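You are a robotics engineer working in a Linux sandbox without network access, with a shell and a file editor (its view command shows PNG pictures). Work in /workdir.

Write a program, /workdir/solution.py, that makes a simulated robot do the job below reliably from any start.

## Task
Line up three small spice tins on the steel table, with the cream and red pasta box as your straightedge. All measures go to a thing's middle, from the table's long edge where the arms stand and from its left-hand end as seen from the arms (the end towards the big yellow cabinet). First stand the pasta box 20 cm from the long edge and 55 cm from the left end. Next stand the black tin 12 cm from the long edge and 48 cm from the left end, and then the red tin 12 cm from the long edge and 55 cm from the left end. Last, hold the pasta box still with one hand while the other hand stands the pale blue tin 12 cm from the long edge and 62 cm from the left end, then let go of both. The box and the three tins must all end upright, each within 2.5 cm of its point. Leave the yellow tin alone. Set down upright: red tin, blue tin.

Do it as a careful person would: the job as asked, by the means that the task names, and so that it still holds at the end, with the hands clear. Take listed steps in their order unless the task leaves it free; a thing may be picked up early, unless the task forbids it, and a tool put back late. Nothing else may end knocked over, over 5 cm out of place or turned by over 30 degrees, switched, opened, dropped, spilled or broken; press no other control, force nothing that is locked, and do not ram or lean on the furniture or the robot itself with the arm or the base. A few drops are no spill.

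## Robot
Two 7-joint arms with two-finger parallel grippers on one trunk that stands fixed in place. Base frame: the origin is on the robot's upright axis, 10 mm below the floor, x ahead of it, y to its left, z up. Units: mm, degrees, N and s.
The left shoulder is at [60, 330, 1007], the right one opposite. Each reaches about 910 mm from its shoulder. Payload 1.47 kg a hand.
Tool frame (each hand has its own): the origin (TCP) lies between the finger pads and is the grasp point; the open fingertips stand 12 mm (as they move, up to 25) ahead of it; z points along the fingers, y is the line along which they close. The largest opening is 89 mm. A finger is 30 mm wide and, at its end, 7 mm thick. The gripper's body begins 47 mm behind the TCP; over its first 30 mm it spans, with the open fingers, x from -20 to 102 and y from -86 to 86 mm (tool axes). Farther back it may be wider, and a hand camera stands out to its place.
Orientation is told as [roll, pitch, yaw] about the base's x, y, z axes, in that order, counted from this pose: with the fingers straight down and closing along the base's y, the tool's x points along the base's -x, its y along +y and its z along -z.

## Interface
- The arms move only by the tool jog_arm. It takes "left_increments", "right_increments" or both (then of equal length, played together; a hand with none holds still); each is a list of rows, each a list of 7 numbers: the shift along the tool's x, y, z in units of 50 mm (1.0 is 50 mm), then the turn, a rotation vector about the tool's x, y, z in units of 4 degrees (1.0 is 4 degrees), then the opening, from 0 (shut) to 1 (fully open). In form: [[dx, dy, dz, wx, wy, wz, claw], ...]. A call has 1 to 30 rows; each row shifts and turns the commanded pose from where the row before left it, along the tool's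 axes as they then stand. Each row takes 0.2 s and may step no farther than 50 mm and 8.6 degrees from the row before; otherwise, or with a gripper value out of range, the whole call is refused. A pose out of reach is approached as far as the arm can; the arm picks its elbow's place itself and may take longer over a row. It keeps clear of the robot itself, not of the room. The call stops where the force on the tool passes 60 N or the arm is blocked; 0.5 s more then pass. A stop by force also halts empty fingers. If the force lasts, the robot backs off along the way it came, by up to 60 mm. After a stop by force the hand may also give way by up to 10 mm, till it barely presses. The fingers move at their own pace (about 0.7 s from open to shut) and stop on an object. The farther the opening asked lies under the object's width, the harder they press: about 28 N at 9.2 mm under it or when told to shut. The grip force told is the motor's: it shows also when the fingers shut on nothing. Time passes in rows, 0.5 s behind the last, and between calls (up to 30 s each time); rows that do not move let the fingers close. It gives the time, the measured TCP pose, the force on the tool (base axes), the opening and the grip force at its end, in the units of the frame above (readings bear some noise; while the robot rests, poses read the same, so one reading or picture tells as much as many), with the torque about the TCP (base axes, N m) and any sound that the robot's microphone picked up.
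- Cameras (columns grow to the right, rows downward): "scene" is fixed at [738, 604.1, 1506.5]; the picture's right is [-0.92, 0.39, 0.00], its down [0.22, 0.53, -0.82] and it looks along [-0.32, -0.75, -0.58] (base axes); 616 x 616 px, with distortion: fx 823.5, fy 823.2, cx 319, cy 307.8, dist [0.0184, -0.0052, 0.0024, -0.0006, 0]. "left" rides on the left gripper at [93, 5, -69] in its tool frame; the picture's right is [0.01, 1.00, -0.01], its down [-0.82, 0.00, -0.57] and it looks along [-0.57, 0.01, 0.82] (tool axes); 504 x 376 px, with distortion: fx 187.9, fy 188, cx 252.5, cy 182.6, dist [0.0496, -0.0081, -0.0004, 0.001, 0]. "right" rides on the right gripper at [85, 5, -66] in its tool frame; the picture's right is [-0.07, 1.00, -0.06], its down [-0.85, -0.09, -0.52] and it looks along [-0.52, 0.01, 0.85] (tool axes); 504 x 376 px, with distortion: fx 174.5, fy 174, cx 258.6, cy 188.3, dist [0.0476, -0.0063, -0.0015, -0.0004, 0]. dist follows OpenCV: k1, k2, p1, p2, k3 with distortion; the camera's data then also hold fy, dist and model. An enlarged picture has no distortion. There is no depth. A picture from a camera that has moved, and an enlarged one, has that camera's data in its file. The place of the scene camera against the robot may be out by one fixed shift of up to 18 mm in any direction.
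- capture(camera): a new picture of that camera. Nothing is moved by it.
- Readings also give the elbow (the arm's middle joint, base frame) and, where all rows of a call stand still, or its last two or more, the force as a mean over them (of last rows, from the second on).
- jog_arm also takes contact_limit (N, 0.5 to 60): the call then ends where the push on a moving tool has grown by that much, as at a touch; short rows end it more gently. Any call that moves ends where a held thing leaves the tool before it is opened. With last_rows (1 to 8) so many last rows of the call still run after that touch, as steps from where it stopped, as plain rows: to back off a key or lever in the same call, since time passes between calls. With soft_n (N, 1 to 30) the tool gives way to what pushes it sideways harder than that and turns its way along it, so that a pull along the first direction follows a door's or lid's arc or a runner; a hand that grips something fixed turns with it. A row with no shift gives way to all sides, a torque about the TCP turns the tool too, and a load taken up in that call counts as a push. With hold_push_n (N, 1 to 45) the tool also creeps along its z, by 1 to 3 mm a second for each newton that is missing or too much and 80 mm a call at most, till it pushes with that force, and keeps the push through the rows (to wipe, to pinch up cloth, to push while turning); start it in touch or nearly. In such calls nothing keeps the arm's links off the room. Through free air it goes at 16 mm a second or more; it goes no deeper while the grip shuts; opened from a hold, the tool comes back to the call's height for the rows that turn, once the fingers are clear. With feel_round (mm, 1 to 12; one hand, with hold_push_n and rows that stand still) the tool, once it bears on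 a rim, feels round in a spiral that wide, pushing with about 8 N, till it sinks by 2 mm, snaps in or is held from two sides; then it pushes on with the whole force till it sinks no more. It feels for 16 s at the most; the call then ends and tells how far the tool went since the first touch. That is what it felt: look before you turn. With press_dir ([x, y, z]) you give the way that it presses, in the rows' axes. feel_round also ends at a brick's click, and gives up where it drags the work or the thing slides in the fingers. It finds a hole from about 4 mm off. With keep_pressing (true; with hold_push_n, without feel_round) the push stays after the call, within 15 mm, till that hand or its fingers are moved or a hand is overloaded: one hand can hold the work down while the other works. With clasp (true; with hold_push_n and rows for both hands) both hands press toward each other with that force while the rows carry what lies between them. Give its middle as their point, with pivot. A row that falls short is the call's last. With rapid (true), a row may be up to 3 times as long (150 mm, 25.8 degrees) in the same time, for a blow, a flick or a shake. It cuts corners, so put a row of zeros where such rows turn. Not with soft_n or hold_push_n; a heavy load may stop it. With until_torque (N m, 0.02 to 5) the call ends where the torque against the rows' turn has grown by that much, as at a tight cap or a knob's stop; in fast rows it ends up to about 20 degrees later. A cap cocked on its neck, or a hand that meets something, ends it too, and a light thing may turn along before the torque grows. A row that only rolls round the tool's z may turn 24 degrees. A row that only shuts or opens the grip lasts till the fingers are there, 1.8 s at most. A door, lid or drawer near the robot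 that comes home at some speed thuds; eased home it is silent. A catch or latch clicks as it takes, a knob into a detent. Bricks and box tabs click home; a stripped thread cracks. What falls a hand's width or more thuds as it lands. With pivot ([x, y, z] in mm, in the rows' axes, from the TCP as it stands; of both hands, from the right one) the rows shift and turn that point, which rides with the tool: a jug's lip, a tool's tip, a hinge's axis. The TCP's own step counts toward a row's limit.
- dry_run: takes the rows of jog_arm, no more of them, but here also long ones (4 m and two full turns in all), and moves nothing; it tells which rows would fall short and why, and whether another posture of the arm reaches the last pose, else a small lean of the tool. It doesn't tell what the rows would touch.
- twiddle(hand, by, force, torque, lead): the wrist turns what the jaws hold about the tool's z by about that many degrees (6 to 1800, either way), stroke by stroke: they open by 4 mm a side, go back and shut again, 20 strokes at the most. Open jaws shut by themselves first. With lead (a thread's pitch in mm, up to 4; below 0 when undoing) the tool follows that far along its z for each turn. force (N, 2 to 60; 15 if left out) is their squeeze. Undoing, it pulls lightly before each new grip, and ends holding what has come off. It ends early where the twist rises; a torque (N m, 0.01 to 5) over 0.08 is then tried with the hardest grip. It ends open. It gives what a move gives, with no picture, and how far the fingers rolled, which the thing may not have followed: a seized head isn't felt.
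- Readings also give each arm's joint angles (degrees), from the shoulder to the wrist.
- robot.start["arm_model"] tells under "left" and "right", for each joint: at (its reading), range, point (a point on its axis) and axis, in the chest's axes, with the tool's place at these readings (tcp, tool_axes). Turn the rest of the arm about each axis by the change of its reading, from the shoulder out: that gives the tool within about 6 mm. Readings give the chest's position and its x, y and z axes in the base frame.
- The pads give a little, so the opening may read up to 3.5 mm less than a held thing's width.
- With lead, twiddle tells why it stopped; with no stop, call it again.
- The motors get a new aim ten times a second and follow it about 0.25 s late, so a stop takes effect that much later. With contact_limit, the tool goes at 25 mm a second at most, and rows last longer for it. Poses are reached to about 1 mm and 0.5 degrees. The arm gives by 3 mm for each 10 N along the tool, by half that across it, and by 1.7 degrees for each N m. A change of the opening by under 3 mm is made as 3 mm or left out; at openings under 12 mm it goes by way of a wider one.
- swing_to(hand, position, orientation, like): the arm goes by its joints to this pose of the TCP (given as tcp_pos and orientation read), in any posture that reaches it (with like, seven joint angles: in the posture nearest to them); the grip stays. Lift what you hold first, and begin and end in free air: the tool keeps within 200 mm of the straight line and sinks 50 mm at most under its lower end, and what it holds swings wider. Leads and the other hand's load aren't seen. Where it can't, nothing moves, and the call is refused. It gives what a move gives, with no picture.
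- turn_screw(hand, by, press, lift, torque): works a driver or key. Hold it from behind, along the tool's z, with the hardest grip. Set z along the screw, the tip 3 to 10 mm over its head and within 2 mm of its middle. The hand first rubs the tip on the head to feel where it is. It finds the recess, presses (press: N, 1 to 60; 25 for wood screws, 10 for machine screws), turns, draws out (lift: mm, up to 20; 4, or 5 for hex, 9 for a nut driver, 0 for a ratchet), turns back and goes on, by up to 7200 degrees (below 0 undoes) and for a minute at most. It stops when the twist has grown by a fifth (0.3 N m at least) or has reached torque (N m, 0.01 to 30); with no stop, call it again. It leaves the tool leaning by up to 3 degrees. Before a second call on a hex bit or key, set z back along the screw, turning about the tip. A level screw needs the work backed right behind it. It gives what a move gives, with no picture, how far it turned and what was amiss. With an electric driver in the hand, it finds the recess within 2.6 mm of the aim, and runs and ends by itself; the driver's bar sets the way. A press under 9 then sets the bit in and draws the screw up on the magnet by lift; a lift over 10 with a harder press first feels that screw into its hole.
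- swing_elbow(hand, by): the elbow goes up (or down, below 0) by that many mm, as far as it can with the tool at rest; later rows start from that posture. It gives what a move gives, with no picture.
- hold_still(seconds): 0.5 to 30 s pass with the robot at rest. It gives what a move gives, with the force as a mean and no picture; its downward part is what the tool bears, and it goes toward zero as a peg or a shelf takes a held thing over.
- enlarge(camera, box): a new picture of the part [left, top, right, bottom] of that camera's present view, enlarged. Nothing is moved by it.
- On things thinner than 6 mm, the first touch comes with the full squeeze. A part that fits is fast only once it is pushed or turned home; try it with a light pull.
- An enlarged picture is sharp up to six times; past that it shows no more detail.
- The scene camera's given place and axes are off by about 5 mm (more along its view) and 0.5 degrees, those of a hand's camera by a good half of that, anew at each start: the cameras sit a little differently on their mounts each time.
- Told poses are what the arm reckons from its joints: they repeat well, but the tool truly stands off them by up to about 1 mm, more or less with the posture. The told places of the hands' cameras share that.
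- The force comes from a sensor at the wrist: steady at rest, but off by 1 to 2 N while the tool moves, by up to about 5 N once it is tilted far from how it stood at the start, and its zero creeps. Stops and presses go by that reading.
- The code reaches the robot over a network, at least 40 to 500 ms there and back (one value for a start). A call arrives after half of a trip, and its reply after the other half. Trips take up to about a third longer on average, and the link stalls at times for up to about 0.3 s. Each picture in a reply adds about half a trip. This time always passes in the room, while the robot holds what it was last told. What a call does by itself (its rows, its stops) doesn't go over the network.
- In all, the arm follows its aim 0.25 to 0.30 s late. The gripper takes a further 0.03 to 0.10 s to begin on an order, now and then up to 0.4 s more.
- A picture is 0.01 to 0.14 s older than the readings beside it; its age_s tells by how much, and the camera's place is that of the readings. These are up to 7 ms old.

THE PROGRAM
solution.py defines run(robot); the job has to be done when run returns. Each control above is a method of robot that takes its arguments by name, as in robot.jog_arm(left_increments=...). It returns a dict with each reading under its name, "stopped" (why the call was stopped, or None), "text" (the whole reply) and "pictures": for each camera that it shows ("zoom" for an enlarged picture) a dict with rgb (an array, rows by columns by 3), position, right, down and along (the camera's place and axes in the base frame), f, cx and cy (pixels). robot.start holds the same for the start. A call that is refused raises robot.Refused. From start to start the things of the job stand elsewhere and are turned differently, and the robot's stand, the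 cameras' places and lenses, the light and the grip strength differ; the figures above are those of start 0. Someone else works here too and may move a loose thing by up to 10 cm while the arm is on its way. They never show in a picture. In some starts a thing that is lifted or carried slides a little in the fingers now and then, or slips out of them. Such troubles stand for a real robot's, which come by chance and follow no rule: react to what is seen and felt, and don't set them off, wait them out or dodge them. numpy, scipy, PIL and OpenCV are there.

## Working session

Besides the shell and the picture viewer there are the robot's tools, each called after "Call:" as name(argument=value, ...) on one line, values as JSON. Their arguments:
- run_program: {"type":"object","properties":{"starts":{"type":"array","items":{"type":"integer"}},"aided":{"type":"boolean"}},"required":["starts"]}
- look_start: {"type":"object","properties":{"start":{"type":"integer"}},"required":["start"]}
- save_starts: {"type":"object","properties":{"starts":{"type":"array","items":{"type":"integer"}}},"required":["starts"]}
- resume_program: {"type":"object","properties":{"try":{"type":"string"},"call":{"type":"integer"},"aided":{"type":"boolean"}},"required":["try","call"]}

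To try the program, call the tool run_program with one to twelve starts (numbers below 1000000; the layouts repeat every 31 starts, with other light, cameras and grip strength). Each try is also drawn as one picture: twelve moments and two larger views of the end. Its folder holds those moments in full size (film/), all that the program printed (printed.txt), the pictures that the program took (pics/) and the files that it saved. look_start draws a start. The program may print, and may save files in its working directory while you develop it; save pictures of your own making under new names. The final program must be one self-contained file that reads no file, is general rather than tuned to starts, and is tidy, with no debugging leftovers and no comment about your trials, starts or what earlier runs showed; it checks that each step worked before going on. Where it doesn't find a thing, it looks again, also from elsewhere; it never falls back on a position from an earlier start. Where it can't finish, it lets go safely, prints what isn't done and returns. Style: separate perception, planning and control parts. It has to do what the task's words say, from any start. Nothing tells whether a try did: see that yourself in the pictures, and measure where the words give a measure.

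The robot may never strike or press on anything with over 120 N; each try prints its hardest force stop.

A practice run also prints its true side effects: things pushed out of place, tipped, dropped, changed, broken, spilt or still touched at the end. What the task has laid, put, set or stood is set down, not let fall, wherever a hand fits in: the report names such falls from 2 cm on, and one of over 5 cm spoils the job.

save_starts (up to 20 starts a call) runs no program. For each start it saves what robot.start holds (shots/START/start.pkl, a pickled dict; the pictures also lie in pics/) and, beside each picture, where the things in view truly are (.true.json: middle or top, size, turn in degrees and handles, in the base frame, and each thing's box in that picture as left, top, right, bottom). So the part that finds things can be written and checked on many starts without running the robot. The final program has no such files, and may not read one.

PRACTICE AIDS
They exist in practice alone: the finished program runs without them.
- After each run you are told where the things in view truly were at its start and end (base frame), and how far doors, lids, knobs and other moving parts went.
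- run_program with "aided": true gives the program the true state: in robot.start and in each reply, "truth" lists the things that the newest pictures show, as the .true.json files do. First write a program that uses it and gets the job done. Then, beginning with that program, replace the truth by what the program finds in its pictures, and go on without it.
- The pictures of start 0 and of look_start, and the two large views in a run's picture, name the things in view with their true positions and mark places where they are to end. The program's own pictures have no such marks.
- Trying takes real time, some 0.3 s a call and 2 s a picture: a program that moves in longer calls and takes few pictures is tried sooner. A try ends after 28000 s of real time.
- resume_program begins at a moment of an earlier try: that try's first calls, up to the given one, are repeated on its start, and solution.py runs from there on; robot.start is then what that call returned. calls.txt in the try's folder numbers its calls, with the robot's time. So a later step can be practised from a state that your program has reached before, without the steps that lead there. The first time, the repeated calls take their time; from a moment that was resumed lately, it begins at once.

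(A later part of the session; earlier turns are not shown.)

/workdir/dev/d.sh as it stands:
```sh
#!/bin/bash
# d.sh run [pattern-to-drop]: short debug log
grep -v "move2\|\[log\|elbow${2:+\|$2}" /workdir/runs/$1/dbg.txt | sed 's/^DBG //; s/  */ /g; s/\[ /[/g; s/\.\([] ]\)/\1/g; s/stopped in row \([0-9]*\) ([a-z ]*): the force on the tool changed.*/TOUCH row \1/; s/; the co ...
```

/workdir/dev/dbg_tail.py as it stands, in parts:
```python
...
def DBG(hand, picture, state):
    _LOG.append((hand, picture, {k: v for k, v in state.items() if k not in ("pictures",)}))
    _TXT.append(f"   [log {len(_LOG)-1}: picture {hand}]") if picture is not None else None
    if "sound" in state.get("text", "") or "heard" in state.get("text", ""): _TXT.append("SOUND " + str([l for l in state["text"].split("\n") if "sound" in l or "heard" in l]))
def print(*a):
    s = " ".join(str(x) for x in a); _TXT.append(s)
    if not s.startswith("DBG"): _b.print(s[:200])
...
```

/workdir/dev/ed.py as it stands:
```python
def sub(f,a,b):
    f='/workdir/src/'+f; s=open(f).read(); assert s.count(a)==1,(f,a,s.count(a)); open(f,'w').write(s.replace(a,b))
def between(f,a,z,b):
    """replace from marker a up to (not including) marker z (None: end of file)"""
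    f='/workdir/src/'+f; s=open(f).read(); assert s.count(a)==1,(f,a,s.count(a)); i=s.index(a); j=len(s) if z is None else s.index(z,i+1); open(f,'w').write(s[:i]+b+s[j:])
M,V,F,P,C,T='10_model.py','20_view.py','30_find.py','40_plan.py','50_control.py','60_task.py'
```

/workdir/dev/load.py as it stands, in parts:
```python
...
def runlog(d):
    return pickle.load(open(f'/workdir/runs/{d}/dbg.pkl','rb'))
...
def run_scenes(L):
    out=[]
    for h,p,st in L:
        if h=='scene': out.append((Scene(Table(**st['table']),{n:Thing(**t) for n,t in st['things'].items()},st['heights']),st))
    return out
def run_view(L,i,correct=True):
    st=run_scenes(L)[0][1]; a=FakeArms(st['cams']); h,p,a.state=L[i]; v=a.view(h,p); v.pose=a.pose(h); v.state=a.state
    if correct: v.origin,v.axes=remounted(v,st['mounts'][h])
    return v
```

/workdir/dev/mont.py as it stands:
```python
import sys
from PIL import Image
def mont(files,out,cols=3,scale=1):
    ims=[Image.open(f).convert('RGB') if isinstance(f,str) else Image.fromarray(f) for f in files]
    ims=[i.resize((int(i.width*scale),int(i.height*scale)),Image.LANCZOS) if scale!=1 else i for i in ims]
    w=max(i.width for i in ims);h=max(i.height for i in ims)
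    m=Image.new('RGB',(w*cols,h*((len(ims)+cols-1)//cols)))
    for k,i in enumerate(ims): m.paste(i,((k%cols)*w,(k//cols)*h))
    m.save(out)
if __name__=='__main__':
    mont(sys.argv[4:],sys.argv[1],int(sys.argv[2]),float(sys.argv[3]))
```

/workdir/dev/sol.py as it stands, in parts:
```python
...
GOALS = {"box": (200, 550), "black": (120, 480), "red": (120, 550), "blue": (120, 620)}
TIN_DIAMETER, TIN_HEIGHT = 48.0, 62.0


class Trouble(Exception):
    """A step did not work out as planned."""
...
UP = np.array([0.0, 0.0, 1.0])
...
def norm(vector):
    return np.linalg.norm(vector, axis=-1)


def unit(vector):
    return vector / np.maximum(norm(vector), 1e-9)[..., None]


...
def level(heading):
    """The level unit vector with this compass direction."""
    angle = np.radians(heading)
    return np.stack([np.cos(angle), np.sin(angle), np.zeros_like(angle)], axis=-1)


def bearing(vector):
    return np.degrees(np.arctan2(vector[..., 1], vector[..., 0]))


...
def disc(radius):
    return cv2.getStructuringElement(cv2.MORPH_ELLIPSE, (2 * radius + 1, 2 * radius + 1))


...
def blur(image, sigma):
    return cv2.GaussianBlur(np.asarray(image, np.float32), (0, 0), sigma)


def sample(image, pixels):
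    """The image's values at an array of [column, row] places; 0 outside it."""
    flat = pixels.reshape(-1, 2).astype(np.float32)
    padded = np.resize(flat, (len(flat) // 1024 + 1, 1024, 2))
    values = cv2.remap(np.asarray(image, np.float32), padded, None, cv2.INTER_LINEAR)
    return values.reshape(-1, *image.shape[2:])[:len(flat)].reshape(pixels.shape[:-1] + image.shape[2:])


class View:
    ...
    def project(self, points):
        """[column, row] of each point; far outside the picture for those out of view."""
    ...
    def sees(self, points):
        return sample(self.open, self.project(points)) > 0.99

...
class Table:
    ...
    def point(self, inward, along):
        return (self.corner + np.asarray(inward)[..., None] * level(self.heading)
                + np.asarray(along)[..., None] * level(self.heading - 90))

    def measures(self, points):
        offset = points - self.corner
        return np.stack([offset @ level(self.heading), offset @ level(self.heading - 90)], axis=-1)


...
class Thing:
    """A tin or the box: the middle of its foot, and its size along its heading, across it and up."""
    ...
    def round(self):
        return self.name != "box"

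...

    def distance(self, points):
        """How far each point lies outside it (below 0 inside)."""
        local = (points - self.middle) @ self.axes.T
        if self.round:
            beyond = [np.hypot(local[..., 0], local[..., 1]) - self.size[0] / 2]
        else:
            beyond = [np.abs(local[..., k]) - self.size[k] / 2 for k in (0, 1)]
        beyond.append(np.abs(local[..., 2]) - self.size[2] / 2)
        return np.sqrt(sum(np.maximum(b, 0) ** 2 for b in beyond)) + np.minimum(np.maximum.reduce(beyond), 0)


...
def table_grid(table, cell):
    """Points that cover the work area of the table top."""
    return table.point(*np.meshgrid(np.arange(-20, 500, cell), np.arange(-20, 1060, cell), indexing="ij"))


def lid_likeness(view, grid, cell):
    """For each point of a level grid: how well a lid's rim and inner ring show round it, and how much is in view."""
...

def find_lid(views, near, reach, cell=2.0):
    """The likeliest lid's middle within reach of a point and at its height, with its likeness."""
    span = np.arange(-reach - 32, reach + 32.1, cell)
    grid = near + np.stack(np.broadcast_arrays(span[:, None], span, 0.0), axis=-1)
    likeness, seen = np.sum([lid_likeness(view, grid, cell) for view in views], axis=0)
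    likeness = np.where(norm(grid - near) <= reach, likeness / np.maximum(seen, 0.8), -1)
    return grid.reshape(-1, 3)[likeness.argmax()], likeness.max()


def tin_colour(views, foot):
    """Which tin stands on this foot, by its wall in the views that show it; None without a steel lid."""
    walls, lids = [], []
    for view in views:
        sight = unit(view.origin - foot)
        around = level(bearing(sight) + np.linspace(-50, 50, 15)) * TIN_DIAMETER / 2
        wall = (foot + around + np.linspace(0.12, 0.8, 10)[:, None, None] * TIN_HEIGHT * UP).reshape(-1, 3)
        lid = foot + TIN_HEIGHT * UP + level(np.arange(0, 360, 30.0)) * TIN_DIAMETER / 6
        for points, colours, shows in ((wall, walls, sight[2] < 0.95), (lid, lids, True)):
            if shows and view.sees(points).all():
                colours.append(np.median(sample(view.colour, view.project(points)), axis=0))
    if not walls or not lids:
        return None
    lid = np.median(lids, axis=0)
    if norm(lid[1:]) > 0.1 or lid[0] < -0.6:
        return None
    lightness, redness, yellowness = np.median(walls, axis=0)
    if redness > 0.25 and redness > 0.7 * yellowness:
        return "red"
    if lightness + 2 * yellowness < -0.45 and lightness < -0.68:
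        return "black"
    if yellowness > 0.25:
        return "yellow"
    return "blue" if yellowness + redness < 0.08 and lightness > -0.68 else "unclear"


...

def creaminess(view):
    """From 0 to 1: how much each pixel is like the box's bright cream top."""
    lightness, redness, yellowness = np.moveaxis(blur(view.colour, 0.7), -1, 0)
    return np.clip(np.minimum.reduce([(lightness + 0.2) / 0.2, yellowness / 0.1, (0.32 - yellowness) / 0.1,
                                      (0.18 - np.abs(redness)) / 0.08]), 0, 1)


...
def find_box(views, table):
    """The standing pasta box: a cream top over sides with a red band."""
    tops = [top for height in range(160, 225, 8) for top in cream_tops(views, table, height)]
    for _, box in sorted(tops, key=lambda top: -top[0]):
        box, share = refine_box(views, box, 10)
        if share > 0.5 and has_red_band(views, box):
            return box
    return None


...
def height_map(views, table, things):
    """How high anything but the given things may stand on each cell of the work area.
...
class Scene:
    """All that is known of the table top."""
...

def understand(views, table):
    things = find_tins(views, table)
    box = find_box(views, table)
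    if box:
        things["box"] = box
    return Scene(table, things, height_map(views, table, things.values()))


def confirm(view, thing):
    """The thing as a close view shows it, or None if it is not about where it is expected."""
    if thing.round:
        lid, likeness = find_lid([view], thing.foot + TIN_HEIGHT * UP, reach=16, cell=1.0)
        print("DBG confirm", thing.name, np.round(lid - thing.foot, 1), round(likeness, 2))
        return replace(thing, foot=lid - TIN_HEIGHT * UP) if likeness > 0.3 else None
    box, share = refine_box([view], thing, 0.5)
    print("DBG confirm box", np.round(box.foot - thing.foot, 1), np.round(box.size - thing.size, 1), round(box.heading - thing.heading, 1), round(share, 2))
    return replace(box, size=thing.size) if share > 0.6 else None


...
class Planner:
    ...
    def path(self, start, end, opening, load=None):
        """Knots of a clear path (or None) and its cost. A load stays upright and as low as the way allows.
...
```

View /workdir/runs/009_start16/film.png

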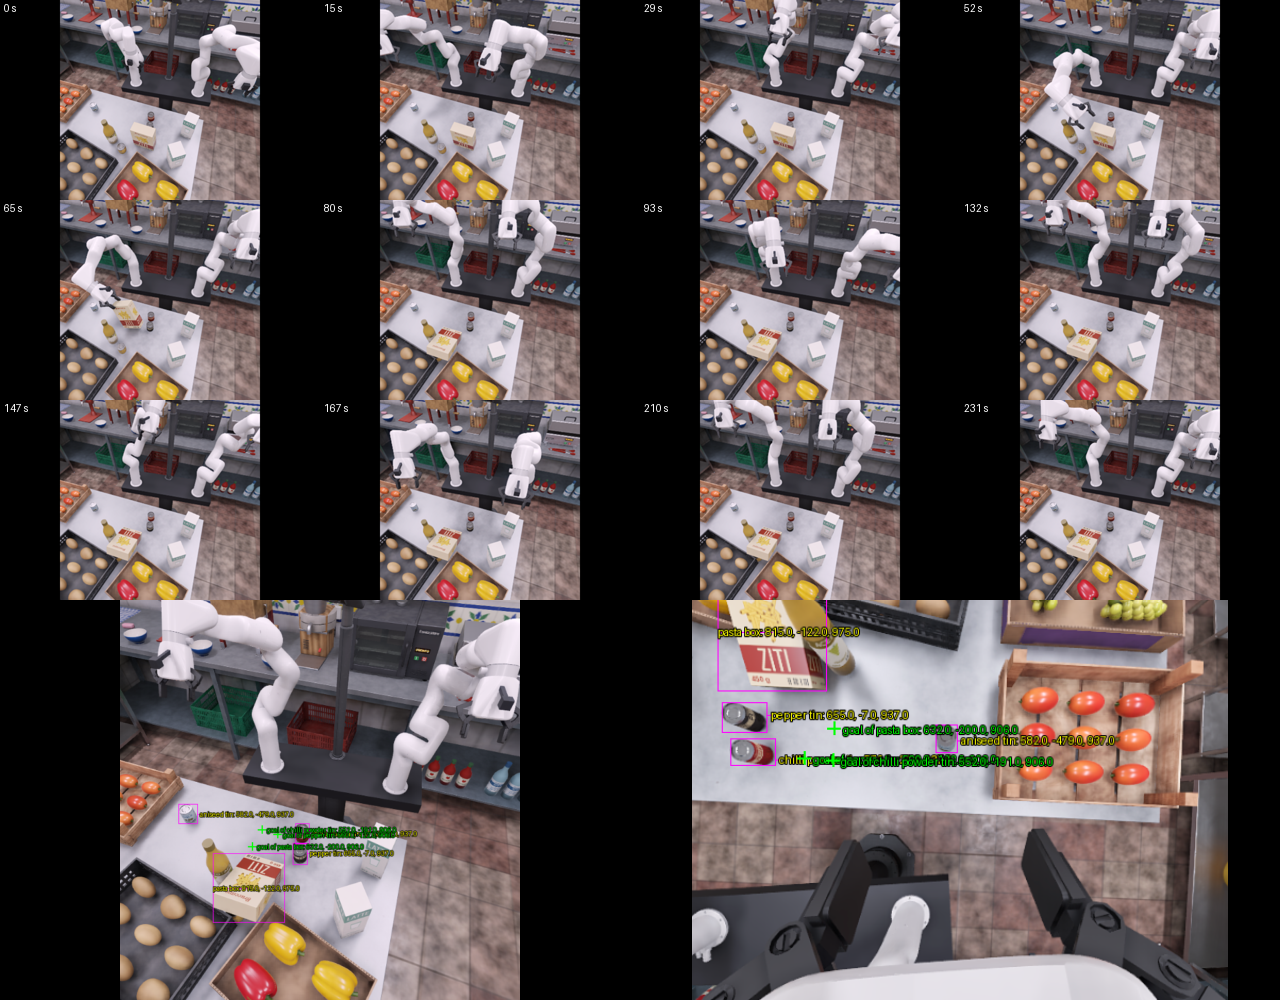

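```bash
cd /workdir && cat > /tmp/a.py <<'EOF'
import sys; sys.path.insert(0,'/workdir/dev')
from load import *
L=runlog('009_start16'); idx=[i for i,e in enumerate(L) if e[0]=='scene']
p=[L[i][1]['rgb'] for i in range(idx[0],idx[1]) if L[i][1] is not None][:2]
im=np.array(Image.open(glob.glob('runs/009_start16/film/*_65s.png')[0]).convert('RGB'))[190:440,60:350]
mont([cv2.resize(im,None,fx=1.5,fy=1.5,interpolation=2)]+p,'dev/m0.png',3,0.85)
EOF
python3 /tmp/a.py; for r in 008_start0 008_start14 009_start2 009_start4 009_start6 009_start13 009_start17; do echo $r; dev/d.sh $r | awk '/^plan box/{p=$0} /^fingers/&&!n{print p; n=1} n&&n<6{print; n++}' | sed 's/\[[-0-9]* [-0-9]* [-0-9]* [-0-9]* [-0-9]* [-0-9]* [-0-9]*\]//; s/^move [0-9.]* [a-z]* \[[^]]*\]/  /' | grep -v "89.0 88"; done
```

```text
008_start0
plan box left 4.9 [78 37 140 4] [620 208 1049 -93 78] 89 [645 -115 1049 -93 78] skew 0 rise 30.0
fingers 54.3 left 46.4 55.7 23.6 [-2.7, 0.1, 1.2] [0.13, -0.1, 0.32] 
   [0 0.1 -0.9 0.1 -0.1] [-2.5, -0.5, -1.1] 55.7 24.1  
   [-0.8 -0.4 0.3 -0.3 -0.1] [-2.5, -0.6, -1.1] 55.7 24.5  
   [-0.7 -0.3 8.2 0 0.1] [-2.3, 0.0, 2.1] 55.7 23.7  TOUCH row 25
008_start14
plan box left 4.2 [78 33 123 4] [683 193 1022 -90 78] 89 [640 -52 1022 -90 78] skew 0 rise 30.0
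fingers 56.0 left 41.3 51.2 22.4 [-0.2, 0.7, 0.7] [0.01, 0.0, -0.15] 
   [0.4 -0.1 0.3 0.1 -0.3] [0.1, 0.2, -4.6] 51.2 22.4  
   [-0.9 0.3 0.5 0.1 0.1] [-0.1, 0.4, -4.2] 51.2 22.9  
   [-0.5 -0.5 6.8 0.1 0.2] [0.5, -0.3, -2.2] 51.2 22.6  TOUCH row 26
009_start2
plan box 1 right [4.8 0.5 0.5 0.9] [32 155] [618 121 1056 88 48] 89 [637 -132 1056 88 48] skew 0 rise 30.0
fingers 54.6 right 40.3 50.0 25.4 [0.5, -0.3, 0.8] [0.01, 0.03, 0.0] 
   [-0.2 -0.2 -0.5 0.1 -0.2] [0.0, 0.2, -2.6] 50.0 25.2  
   [-0.4 0.2 -0.5 0 0.2] [0.2, -0.1, -2.5] 49.6 25.1  
   [0 0.8 8.4 0.3 0.3] [-0.1, -0.1, -1.6] 49.6 25.2  TOUCH row 24
009_start4
plan box 1 left [15.6 8.9 1.2 4.7] [48 160] [775 248 1065 -67 48] 89 [650 -10 1065 -85 48] skew -18 rise 49.0
fingers 46.1 left 42.8 60.8 28.1 [-0.6, 0.2, 0.5] [-0.04, 0.12, -0.16] 
   [0.4 0.1 -0.7 -0 -0.3] [0.4, 0.4, -4.6] 54.4 27.6  
   [-0.2 0.4 1.9 -0.1 0.1] [0.5, 0.1, -4.7] 54.4 27.8  
   [0.8 0.6 25.5 -0.1 0.5] [0.8, 0.4, -2.3] 54.4 27.9  TOUCH row 13
009_start6
plan box 4 left [17 8.7 1.8 1.3] [38 183] [778 229 1087 -75 66] 89 [692 -72 1087 -93 66] skew -18 rise 30.0
fingers 56.0 left 47.4 72.4 27.0 [0.8, 2.8, 0.9] [0.04, 0.1, -0.37] 
   [0.6 -2.1 -4.6 0.1 -0.8] [0.5, -0.1, -11.8] 60.5 27.6  
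   [0.2 0.5 5.1 -0 0.7] [0.5, 0.3, -12.1] 59.0 27.9  
   [0.2 1.1 33.6 0.1 1 ] [0.1, 1.6, -9.6] 59.0 27.7  TOUCH row 11
009_start13
plan box 1 right [6.8 1.3 0.6 0.9] [39 180] [698 51 1083 88 60] 89 [646 -207 1083 89 60] skew 0 rise 30.0
fingers 49.6 right 46.7 58.4 28.0 [0.1, -1.0, 1.2] [0.22, -0.19, -0.24] 
   [-0.7 1 0.2 -0 -0.1] [-1.0, -1.0, -2.5] 58.4 27.8  
   [1.2 -1.2 -0.4 0.2 -0.1] [-1.3, -0.9, -2.1] 58.4 28.1  
   [1 1.4 7 -0.3 0.1] [-0.9, -1.0, -1.6] 58.4 27.4  TOUCH row 25
009_start17
plan box 4 right [9.5 2.7 0.8 7.7] [51 162] [697 124 1061 83 48] 89 [580 -264 1061 83 48] skew 0 rise 107.0
fingers 103.2 right 46.1 58.8 28.0 [1.3, 1.3, 0.1] [-0.11, -0.07, -0.11] 
   [-0.4 -0.1 -0.1 0.3 -0.2] [-0.3, 0.9, -10.3] 58.5 27.7  
   [-0 0.6 -0.4 -0.3 0 ] [-0.4, 0.9, -11.0] 58.5 28.0  
   [0.5 -0.9 14 0.2 0.3] [-0.7, 0.2, -9.1] 58.5 28.3  TOUCH row 20
```

View /workdir/dev/m0.png

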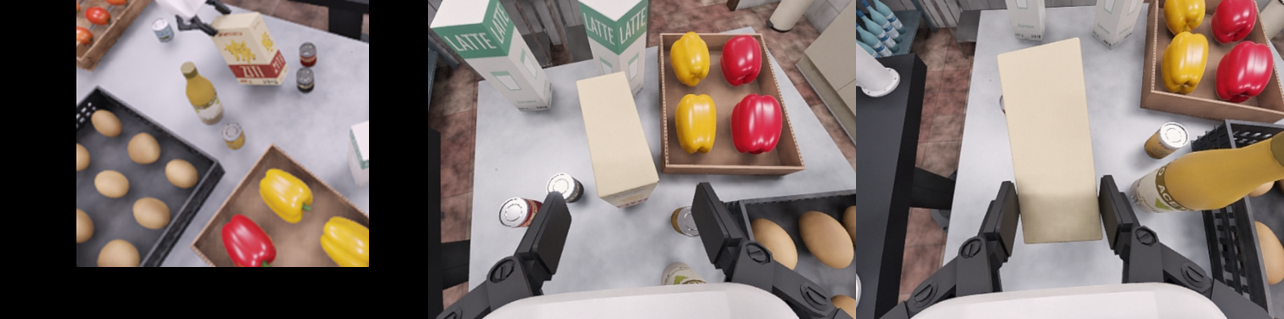

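```bash
cd /workdir && cat >> dev/load.py <<'EOF'
def survey_views(L,k):
    idx=[i for i,e in enumerate(L) if e[0]=='scene']
    return [run_view(L,i) for i in [i for i in range(idx[k]) if L[i][1] is not None][-10:]]
def crops(vs,p,n=64,k=2):
    return [cv2.resize(cv2.getRectSubPix(v.rgb,(n,n),tuple(map(float,np.clip(v.project(np.array(p,float)),0,[503,375])))),None,fx=k,fy=k,interpolation=cv2.INTER_CUBIC) for v in vs]
EOF
for r in 009_start2 009_start4; do dev/d.sh $r | grep "^scene" | cut -c32-; done
cat > /tmp/a.py <<'EOF'
import sys; sys.path.insert(0,'/workdir/dev')
from load import *
ims=[]
for r,n,p in (('009_start2','red',None),('009_start4','red',None),('009_start17','blue',None)):
    L=runlog(r); S=[s for s,_ in run_scenes(L)]
    for k,s in enumerate(S):
        if n not in s.things:
            foot=[t.things[n].foot for t in S[k:] if n in t.things][0]; vs=survey_views(L,k)
            ims+=crops(vs,foot+31*UP)
            lid,lk=find_lid(vs,foot+62*UP,6); print(r,k,foot,round(lk,2),tin_colour(vs,foot),[round(find_lid([v],foot+62*UP,3)[1],2) for v in vs])
            for v in vs:
                sight=unit(v.origin-foot); around=level(bearing(sight)+np.linspace(-50,50,15))*24
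                wall=(foot+around+np.linspace(.12,.8,10)[:,None,None]*62*UP).reshape(-1,3); l=foot+62*UP+level(np.arange(0,360,30.))*8
                print(*[(np.median(sample(v.colour,v.project(q)),0)*100).astype(int) if v.sees(q).all() else '-' for q in (wall,l)],end=' | ')
            print()
mont(ims,'dev/m0.png',10)
EOF
python3 /tmp/a.py | sed 's/np.float..//g; s/  */ /g'
```

```text
ed [485 117] yellow [762 -21] black [512 203] blue [500 -315] box [619 156] [122 52 177] 88 done set()
lack [512 203] yellow [762 -21] red [485 117] blue [502 -316] box [639 -95] [123 52 177] 88 done {'box'}
ed [485 117] yellow [762 -21] black [562 -24] blue [502 -316] box [639 -95] [122 52 177] 88 done {'black', 'box'}
ellow [762 -19] red [559 -95] blue [500 -315] black [562 -24] box [639 -95] [122 51 177] 88 done {'red', 'black', 'box'}
ellow [762 -21] blue [558 -166] black [562 -24] box [639 -95] [122 51 177] 88 done {'box', 'black', 'blue'}
lue [558 -166] red [559 -95] black [562 -24] yellow [762 -21] box [639 -96] [122 51 177] 88 done {'red', 'box', 'black', 'blue'}
yellow [859 39] red [534 134] blue [705 -211] black [629 329] box [780 197] [131 55 190] 95 done set()
yellow [859 39] red [534 134] black [629 331] blue [705 -211] box [652 -49] [132 56 192] 95 done {'box'}
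yellow [859 39] black [555 -1] red [534 134] blue [705 -211] box [652 -49] [132 56 191] 95 done {'box'}
yellow [859 39] red [534 134] black [569 0] blue [705 -211] box [653 -50] [132 56 191] 95 done {'box', 'black'}
yellow [859 39] black [569 4] red [571 -72] blue [705 -211] box [652 -49] [132 56 191] 95 done {'box', 'black', 'red'}
yellow [859 39] black [569 2] blue [581 -139] box [649 -50] [132 56 192] 94 done {'box', 'black', 'blue'}
yellow [859 39] black [569 4] blue [581 -139] red [571 -68] box [649 -50] [132 56 192] 94 done {'box', 'black', 'blue', 'red'}
009_start2 4 [558.8 -95.5 898.5] 0.44 red [(0.44), (0.49), (0.45), (0.41), (0.54), (0.0), (0.53), (0.4), (0.45), (0.33)]
[-98 36 33] [-8 1 1] | [-72 31 29] [-25 1 2] | [-114 26 21] [-5 0 0] | [-56 15 13] [-29 1 2] | [-97 24 17] [-3 0 0] | - - | [-27 1 1] [-17 0 0] | [-57 4 1] [-35 1 0] | [-67 29 30] [-34 1 1] | [-67 25 20] [-43 4 6] | 
009_start4 5 [570.8 -67.6 902.9] 0.39 unclear [(0.35), (0.37), (0.44), (0.48), (0.35), (0.0), (0.5), (0.42), (0.4), (0.42)]
[-104 31 34] [-21 1 2] | [-93 36 36] [-41 3 7] | [-119 17 15] [-31 2 2] | [-59 16 23] [-33 1 3] | [-36 8 21] [20 3 1] | - - | [-14 1 1] [-20 1 1] | [-57 3 1] [-33 2 2] | [-68 23 21] [-36 2 2] | [-77 29 28] [-43 5 11] | 
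009_start17 5 [ 604.3 -390.4 895.8] 0.23 unclear [(-0.02), (0.45), (0.14), (0.34), (0.0), (0.39), (0.11), (0.09), (0.04), (0.44)]
[-27 5 13] [-23 5 13] | [-27 -3 -5] [-3 1 0] | [ 5 5 12] [ 6 4 12] | [-28 -2 -4] [-10 1 0] | - - | [-21 -3 -4] [8 1 0] | [-24 10 23] [-28 13 24] | - - | [-23 10 27] [-19 9 14] | [-42 -4 -6] [15 3 3] | 
009_start17 6 [ 604.3 -390.4 895.8] 0.29 unclear [(0.17), (0.45), (0.01), (0.44), (0.0), (0.43), (0.0), (0.32), (0.12), (0.38)]
[-25 5 13] [-21 5 13] | [-30 -3 -5] [-14 1 0] | [ 3 5 13] [ 1 5 13] | [-24 -2 -3] [-24 2 0] | - - | [-22 -3 -4] - | - - | [ 3 4 11] [0 4 7] | [-30 12 35] [-18 7 16] | [-41 -3 -5] [16 4 4] | 
```

View /workdir/dev/m0.png

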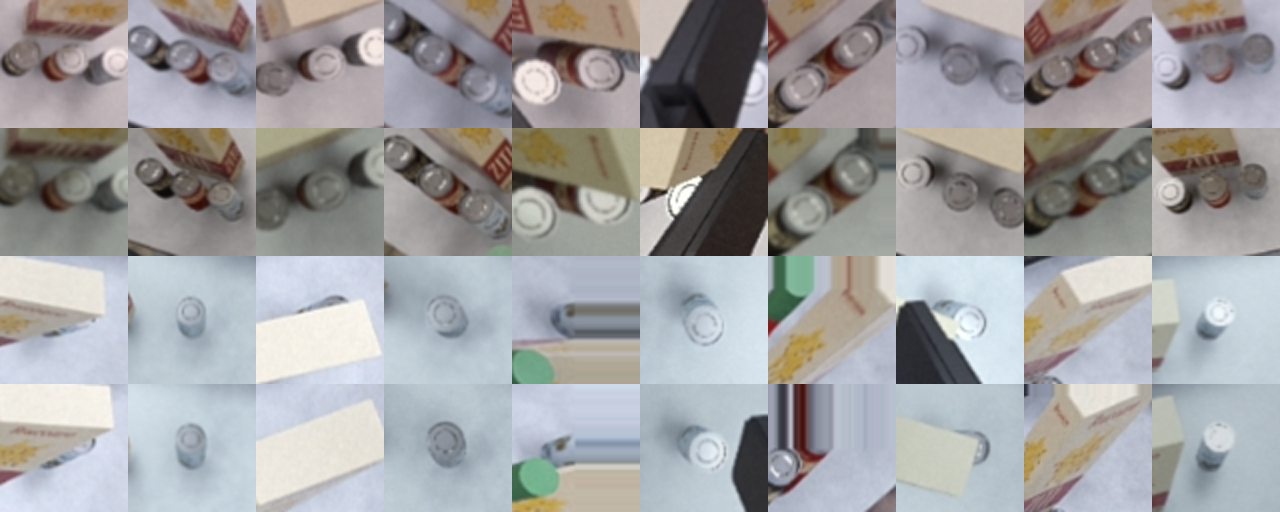

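```bash
cd /workdir && cat > /tmp/e.py <<'EOF'
import sys; sys.path.insert(0,'/workdir/dev')
from ed import *
sub(F,'''    def distance(self, points):''','''    def hides(self, origin, points):
        """Whether it stands between a camera and each point."""
        axes = replace(self, heading=bearing(origin - self.foot)).axes if self.round else self.axes
        start, run = (origin - self.middle) @ axes.T, (points - origin) @ axes.T + 1e-9
        one, other = (self.size / 2 - start) / run, (-self.size / 2 - start) / run
        return np.minimum(one, other).max(axis=-1) < np.minimum(np.maximum(one, other).min(axis=-1), 1)

    def distance(self, points):''')
between(F,'def tin_colour','def creaminess','''def colour_name(colour):
    lightness, redness, yellowness = colour
    if redness > 0.2 and redness > 0.7 * yellowness:
        return "red"
    if lightness + 2 * yellowness < -0.45 and lightness < -0.72:
        return "black"
    if yellowness > 0.25:
        return "yellow"
    return "blue" if yellowness + redness < 0.06 and lightness > -0.72 else None


def tin_colours(views, tin, others):
    """The colours of a standing tin's lid and wall where nothing hides them; None if too little shows."""
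    lids, walls = [], []
    for view in views:
        sight = unit(view.origin - tin.foot)
        around = level(bearing(sight) + np.linspace(-55, 55, 15)) * TIN_DIAMETER / 2
        heights = np.linspace(0.12, 0.55, round(12 * norm(sight[:2]))) * TIN_HEIGHT
        wall = (tin.foot + around + heights[:, None, None] * UP).reshape(-1, 3)
        lid = tin.foot + TIN_HEIGHT * UP + level(np.arange(0, 360, 30.0)) * TIN_DIAMETER / 6
        for points, colours in ((lid, lids), (wall, walls)):
            shown = view.sees(points) & ~np.any([other.hides(view.origin, points) for other in others], axis=0)
            colours.extend(sample(view.colour, view.project(points))[shown])
    return (np.median(lids, axis=0), np.median(walls, axis=0)) if min(len(lids), len(walls)) > 20 else None


def find_tins(views, table, box):
    """The standing tins by name, from the lids on which several views agree."""
    cell = 2.0
    grid = table_grid(table, cell) + TIN_HEIGHT * UP
    each = np.array([blur(cv2.dilate(lid_likeness(view, grid, cell)[0], disc(1)), 0.8) for view in views])
    likeness = np.sort(each, axis=0)[-4:].mean(axis=0)
    peaks = (likeness == ndimage.maximum_filter(likeness, footprint=disc(20))) & (likeness > 0.29)
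    cells = sorted(zip(*np.nonzero(peaks)), key=lambda at: -likeness[at])
    candidates = [Thing("tin", grid[at] - TIN_HEIGHT * UP, TIN_SIZE) for at in cells]
    tins = {}
    for at, tin in zip(cells, candidates):
        showing = [view for view, one in zip(views, each) if one[at] > 0.22]
        colours = tin_colours(showing, tin, [other for other in candidates + [box] if other and other is not tin])
        STAT.append((tin.foot, likeness[at], len(showing), colours))  # DBG
        if colours and norm(colours[0][1:]) < 0.1 and colours[0][0] > -0.6:
            name = colour_name(colours[1])
            if name and name not in tins:
                tins[name] = Thing(name, find_lid(showing, grid[at], 4, 1.0)[0] - TIN_HEIGHT * UP, TIN_SIZE)
    return tins


''')
sub(M,"TIN_DIAMETER, TIN_HEIGHT = 48.0, 62.0\n","TIN_DIAMETER, TIN_HEIGHT = 48.0, 62.0\nTIN_SIZE = np.array([TIN_DIAMETER, TIN_DIAMETER, TIN_HEIGHT])\nSTAT = []  # DBG\n")
sub(F,"ndimage.maximum_filter(likeness, footprint=disc(20))","cv2.dilate(likeness, disc(20))")
EOF
python3 /tmp/e.py; cat > dev/tinstat.py <<'EOF'
import sys; sys.path.insert(0,'/workdir/dev')
from load import *
import collections
R=collections.defaultdict(list)
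def one(tag,vs,tb,known):
    sol.STAT.clear(); T=find_tins(vs,tb,known.get('box'))
    for n,t in known.items():
        if n!='box' and (n not in T or norm(T[n].foot-t.foot)>6): print(tag,'differs',n,t.foot,T.get(n) and T[n].foot)
    for n in T:
        if n not in known: print(tag,'new',n,T[n].foot)
    for foot,lk,k,c in sol.STAT:
        n=[n for n,t in T.items() if norm(t.foot-foot)<6]
        if n: R[n[0]].append([lk*100,k,*c[0]*100,*c[1]*100])
        else: print(tag,'false',np.round(tb.measures(foot)),round(lk,2),k,c and np.round(np.concatenate(c)*100))
for r in sys.argv[1:]:
    L=runlog(os.path.basename(r))
    for k,(s,_) in enumerate(run_scenes(L)):
        if k in (0,2,len(run_scenes(L))-3,len(run_scenes(L))-2,len(run_scenes(L))-1): one((r[-11:],k),survey_views(L,k),s.table,s.things)
for n,a in R.items(): print(n,len(a),np.round(np.min(a,0)),np.round(np.max(a,0)))
EOF
time python3 dev/tinstat.py runs/008_start0 runs/008_start14 runs/009_* | cut -c1-150 | tail -40
```

```text
('/009_start6', 0) false [ 480. 1002.] 0.31 5 [-41.   0.  61. -86.  29.  23.]
('/009_start6', 0) false [460. 394.] 0.3 2 [-79.  27.  40. -12.   1.   0.]
('/009_start6', 0) false [236. 292.] 0.29 2 None
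('/009_start6', 0) false [338. 982.] 0.29 4 [-69.  36.  48. -79.  26.  36.]
('/009_start6', 0) false [ 414. 1014.] 0.29 4 [-102.   34.  -20.  -32.    7.    5.]
('/009_start6', 2) false [ 116. 1032.] 0.54 5 [-21.  44.  49. -67.  26.  37.]
('/009_start6', 2) false [ 198. 1030.] 0.46 7 [-35.  69.  39. -58.  26.  38.]
('/009_start6', 2) false [ 280. 1034.] 0.46 8 [-19.  43.  44. -61.  27.  37.]
('/009_start6', 2) false [ 52. 864.] 0.33 4 [-56.  11.  84. -90.  17.  47.]
('/009_start6', 2) false [ 482. 1000.] 0.32 7 [-34.  -1.  63. -92.  28.  10.]
('/009_start6', 2) false [188. 472.] 0.31 3 [-66.  38.  42. -23.   2.   2.]
('/009_start6', 2) false [462. 392.] 0.3 3 [-81.  27.  39. -10.   1.   0.]
('/009_start6', 2) false [338. 984.] 0.3 5 [-69.  35.  47. -82.  29.  39.]
('/009_start6', 2) false [ 66. 106.] 0.3 3 [-139.  137.  135.  -26.    5.   16.]
('/009_start6', 3) false [ 116. 1032.] 0.53 5 [-20.  45.  49. -66.  26.  36.]
('/009_start6', 3) false [ 198. 1030.] 0.46 7 [-37.  71.  39. -58.  26.  38.]
('/009_start6', 3) false [ 280. 1034.] 0.45 8 [-18.  43.  44. -61.  27.  37.]
('/009_start6', 3) false [ 52. 866.] 0.35 3 [-57.  20. 100. -84.  16.  42.]
('/009_start6', 3) false [482. 998.] 0.3 5 [ -35.   -1.   63. -120.   28.  -10.]
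('/009_start6', 3) false [188. 472.] 0.3 3 [-67.  38.  42. -25.   2.   2.]
('/009_start6', 3) false [ 66. 978.] 0.29 3 [-25.  20.  32. -37.   6.  21.]
('/009_start6', 4) false [ 116. 1032.] 0.55 5 [-19.  45.  47. -67.  26.  37.]
('/009_start6', 4) false [ 198. 1032.] 0.47 7 [-33.  66.  40. -61.  27.  38.]
('/009_start6', 4) false [ 282. 1038.] 0.46 8 [-21.  44.  46. -64.  28.  39.]
('/009_start6', 4) false [480. 998.] 0.34 4 [ -37.   -1.   62. -122.   28.  -13.]
('/009_start6', 4) false [ 52. 866.] 0.34 3 [-58.  20.  98. -85.  16.  41.]
('/009_start6', 4) false [188. 472.] 0.31 3 [-61.  35.  40. -25.   2.   2.]
('/009_start6', 4) false [ 416. 1016.] 0.31 4 [-99.  34. -21. -32.   9.   8.]
('/009_start6', 4) false [462. 394.] 0.3 3 [-83.  28.  39. -11.   1.   0.]
('/009_start6', 5) false [ 116. 1032.] 0.53 5 [-21.  46.  49. -66.  26.  37.]
('/009_start6', 5) false [ 198. 1030.] 0.46 7 [-36.  69.  40. -58.  26.  38.]
('/009_start6', 5) false [ 278. 1032.] 0.45 7 [-20.  44.  43. -61.  26.  37.]
('/009_start6', 5) false [ 50. 864.] 0.33 4 [-57.  10.  79. -90.  17.  49.]
('/009_start6', 5) false [184. 472.] 0.32 3 [-66.  35.  40. -27.   2.   2.]
('/009_start6', 5) false [ 66. 978.] 0.31 4 [-63.  21.  41. -62.  20.  32.]
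('/009_start6', 5) false [ 480. 1004.] 0.3 5 [-41.   0.  64. -92.  29.  10.]
black 37 [  49.    7.  -34.    1.    1. -156.    4.    3.] [  62.   10.   -2.    3.    4. -106.   10.   17.]
red 37 [  45.    7.  -40.    0.    0. -139.   31.   19.] [ 60.  10.  -2.   3.   5. -89.  70.  53.]
yellow 34 [ 49.   6. -28.   0.   1. -73.  15.  43.] [ 63.  10.   9.   2.   3. -54.  22.  57.]
blue 37 [ 41.   5. -34.   0.  -0. -60.  -5.  -5.] [ 63.  10.  12.   3.   4. -32.  -0.   2.]
real	0m33.893s
user	0m32.404s
sys	0m1.793s
```

```bash
cd /workdir && cat > /tmp/e.py <<'EOF'
import sys; sys.path.insert(0,'/workdir/dev')
from ed import *
between(F,'def tin_colours','def creaminess','''def usual_colour(views, patch, others):
    """The median colour of the points patch(view) where nothing hides them; None if too few show."""
    colours = []
    for view in views:
        points = patch(view).reshape(-1, 3)
        shown = view.sees(points) & ~np.any([other.hides(view.origin, points) for other in others], axis=0)
        colours.extend(sample(view.colour, view.project(points))[shown])
    return np.median(colours, axis=0) if len(colours) > 20 else None


def has_steel_lid(views, tin, others):
    lid = tin.foot + TIN_HEIGHT * UP + level(np.arange(0, 360, 30.0)) * TIN_DIAMETER / 6
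    colour = usual_colour(views, lambda view: lid, others)
    return colour is not None and norm(colour[1:]) < 0.1 and colour[0] > -0.65


def wall_colour(views, tin, others):
    def below_label(view):
        sight = unit(view.origin - tin.foot)
        heights = np.linspace(0.12, 0.55, round(12 * norm(sight[:2]))) * TIN_HEIGHT
        return tin.foot + level(bearing(sight) + np.linspace(-55, 55, 15)) * TIN_DIAMETER / 2 + heights[:, None, None] * UP

    return usual_colour(views, below_label, others)


def find_tins(views, table, others):
    """The standing tins by name, from the lids on which several views agree."""
    cell = 2.0
    grid = table_grid(table, cell) + TIN_HEIGHT * UP
    each = np.array([blur(cv2.dilate(lid_likeness(view, grid, cell)[0], disc(1)), 0.8) for view in views])
    likeness = np.sort(each, axis=0)[-4:].mean(axis=0)
    peaks = (likeness == cv2.dilate(likeness, disc(20))) & (likeness > 0.33)
    found = []
    for at in sorted(zip(*np.nonzero(peaks)), key=lambda at: -likeness[at]):
        showing = [view for view, one in zip(views, each) if one[at] > 0.22]
        tin = Thing("tin", find_lid(showing, grid[at], reach=4)[0] - TIN_HEIGHT * UP, TIN_SIZE)
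        if has_steel_lid(showing, tin, others):
            found.append((tin, showing))
    tins = {}
    for tin, showing in found:
        name = colour_name(wall_colour(showing, tin, others + [other for other, _ in found if other is not tin]))
        if name and name not in tins:
            tins[name] = replace(tin, name=name)
        else: print("DBG odd tin", name, np.round(tin.foot), len(showing))
    return tins


''')
sub(F,"def colour_name(colour):\n","def colour_name(colour):\n    if colour is None:\n        return None\n")
sub(F,"lightness < -0.72","lightness < -0.82"); sub(F,"< 0.06 and lightness > -0.72","< 0.08 and lightness > -0.82")
sub(F,"def find_lid(views, near, reach, cell=2.0):","def find_lid(views, near, reach):")
sub(F,"np.arange(-reach - 32, reach + 32.1, cell)","np.arange(-reach - 32, reach + 32.1)")
sub(F,"np.sum([lid_likeness(view, grid, cell) for view in views], axis=0)","np.sum([lid_likeness(view, grid, 1.0) for view in views], axis=0)")
sub(F,"reach=16, cell=1.0","reach=16")
sub(M,"STAT = []  # DBG\n","")
between(F,"def understand","def confirm",'''def understand(views, table):
    box = find_box(views, table)
    things = {"box": box} if box else {}
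    things.update(find_tins(views, table, list(things.values())))
    return Scene(table, things, height_map(views, table, things.values()))


''')
sub(F,"if share > 0.5 and has_red_band","if share > 0.5 and 155 < box.size[2] < 225 and has_red_band")
EOF
python3 /tmp/e.py; sed -n '/^class Transfer/,/^def shifted/p;/def grasps/,/def path/p' src/40_plan.py; python3 - <<'EOF'
import json,glob
for s in range(20):
    th={}
    for f in glob.glob(f'/workdir/shots/{s}/pics/*.true.json'):
        for t in json.load(open(f))['things']: th[t['name']]=t
    print(s,[int(v) for v in th['pasta box']['centre'][:2]],end='; ')
EOF
```

```text
class Transfer:
    """How one hand takes a thing, carries it along a path and stands it down."""
    hand: str
    pick: Grasp
    path: np.ndarray
    place: Grasp
    goal: Thing
    hold: Grasp = None  # how the other hand holds the box meanwhile, if it does


def fill(thing):
    """Spheres that fill a thing, from its foot and in its own axes."""
    radius = thing.size[1] / 2
    reach = thing.size / 2 - radius + (0 if thing.round else 6)
    lengthwise = np.linspace(-reach[0], reach[0], 1 if thing.round else 4)
    upward = np.linspace(radius - 10, thing.size[2] - radius + 10, 3 if thing.round else 6)
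    return np.array([[x, 0, z, radius + 2] for x in lengthwise for z in upward])


def grips(thing):
    """Ways to hold a thing: rows of [lean, the pads' offset from its middle towards the hand, their height, cost]."""
    length, _, height = thing.size
    if thing.round:
        return np.array([[lean, 0, 0.65 * height, abs(lean - 20) / 40] for lean in range(-25, 66, 5)])
    return np.array([[lean, offset, height - depth, (offset / 22) ** 2 + (max(30 - depth, 0) / 9) ** 2 + abs(lean) / 60]
                     for lean in (-15, *range(0, 91, 6))
                     for offset in np.linspace(0, length / 2 - 18, 5) for depth in (16, 22, 30, 38, 55, 75)])


def load_spheres(thing, grip, turn=0):
    """The spheres of a held thing in the tool frame, with the thing turned against the hand's heading."""
    lean, offset, height, _ = grip
    spheres = fill(thing)
    spheres[:, :3] = (spheres[:, :3] + [offset, 0, -height]) @ tool_axes(np.array([0, 0, 0, -turn, lean])) + [0, 0, PAD_MIDDLE]
    return spheres


def shifted(pose, shift):
    def grasps(self, thing, grip, opening, skews=(0,), moving=True):
        """The grasps of a thing with this grip: the best one from each side.

        A grasp that is skewed against the box reaches farther.
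        """
        lean, offset, height, _ = grip
        if thing.round:
            sides, skews = np.arange(0, 360, 7.5), (0,)
        else:
            sides = thing.heading + np.array([0, 180])
        side, skew, slant = (values.ravel() for values in np.meshgrid(sides, skews, (0, np.sin(np.radians(lean)))))
        pads = thing.foot - offset * level(side) + height * UP
        poses = np.column_stack([pads, unwound(self.hand, pads, side + skew), np.full(len(side), lean)])
        poses = shifted(poses, -PAD_MIDDLE * tool_axes(poses)[..., 2])
        way_out = (min(thing.size[2] - height, 40) + 42) * (UP - slant[:, None] * level(side))
        way = shifted(poses[:, None], np.linspace(0, 1, 6)[:, None] * way_out[:, None])
        margin, cost = self.rate(way, opening)
        margin = margin.min(axis=1)
        cost = cost.max(axis=1) + np.abs(skew) / 4 + 0.3 * np.abs(slant) + np.abs(poses[:, 3]) / 400
        fingers = riding(way, hand_spheres(opening + 3, self.camera))
        own_gap = (thing.distance(fingers[..., :3]) - fingers[..., 3]).min(axis=(1, 2))
        margin, cost = np.minimum(margin, own_gap - 4), cost + (0 if thing.round else 8 * np.exp(-np.abs(own_gap) / 4))
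        if moving:
            load_gap = self.space.gap(riding(poses, load_spheres(thing, grip)))
            lifted = self.rate(shifted(poses, CARRY_HEIGHT * UP), thing.size[1])[0]
            margin = np.minimum.reduce([margin, lifted, np.where(skew == 0, 1, load_gap - LEAST_GAP)])
        best = {side[k] // 30: k for k in np.argsort(-cost) if margin[k] > 0}
        return [Grasp(way[k, 0], way[k, -1], opening, cost[k]) for k in best.values()]

    def path(self, start, end, opening, load=None):
0 [617, 168]; 1 [679, 36]; 2 [619, 158]; 3 [736, 279]; 4 [782, 198]; 5 [674, 187]; 6 [778, 190]; 7 [765, 109]; 8 [723, 141]; 9 [685, 147]; 10 [752, 64]; 11 [653, 226]; 12 [647, 256]; 13 [701, 94]; 14 [684, 156]; 15 [622, 183]; 16 [771, -11]; 17 [704, 181]; 18 [731, 43]; 19 [739, 108]; 
```

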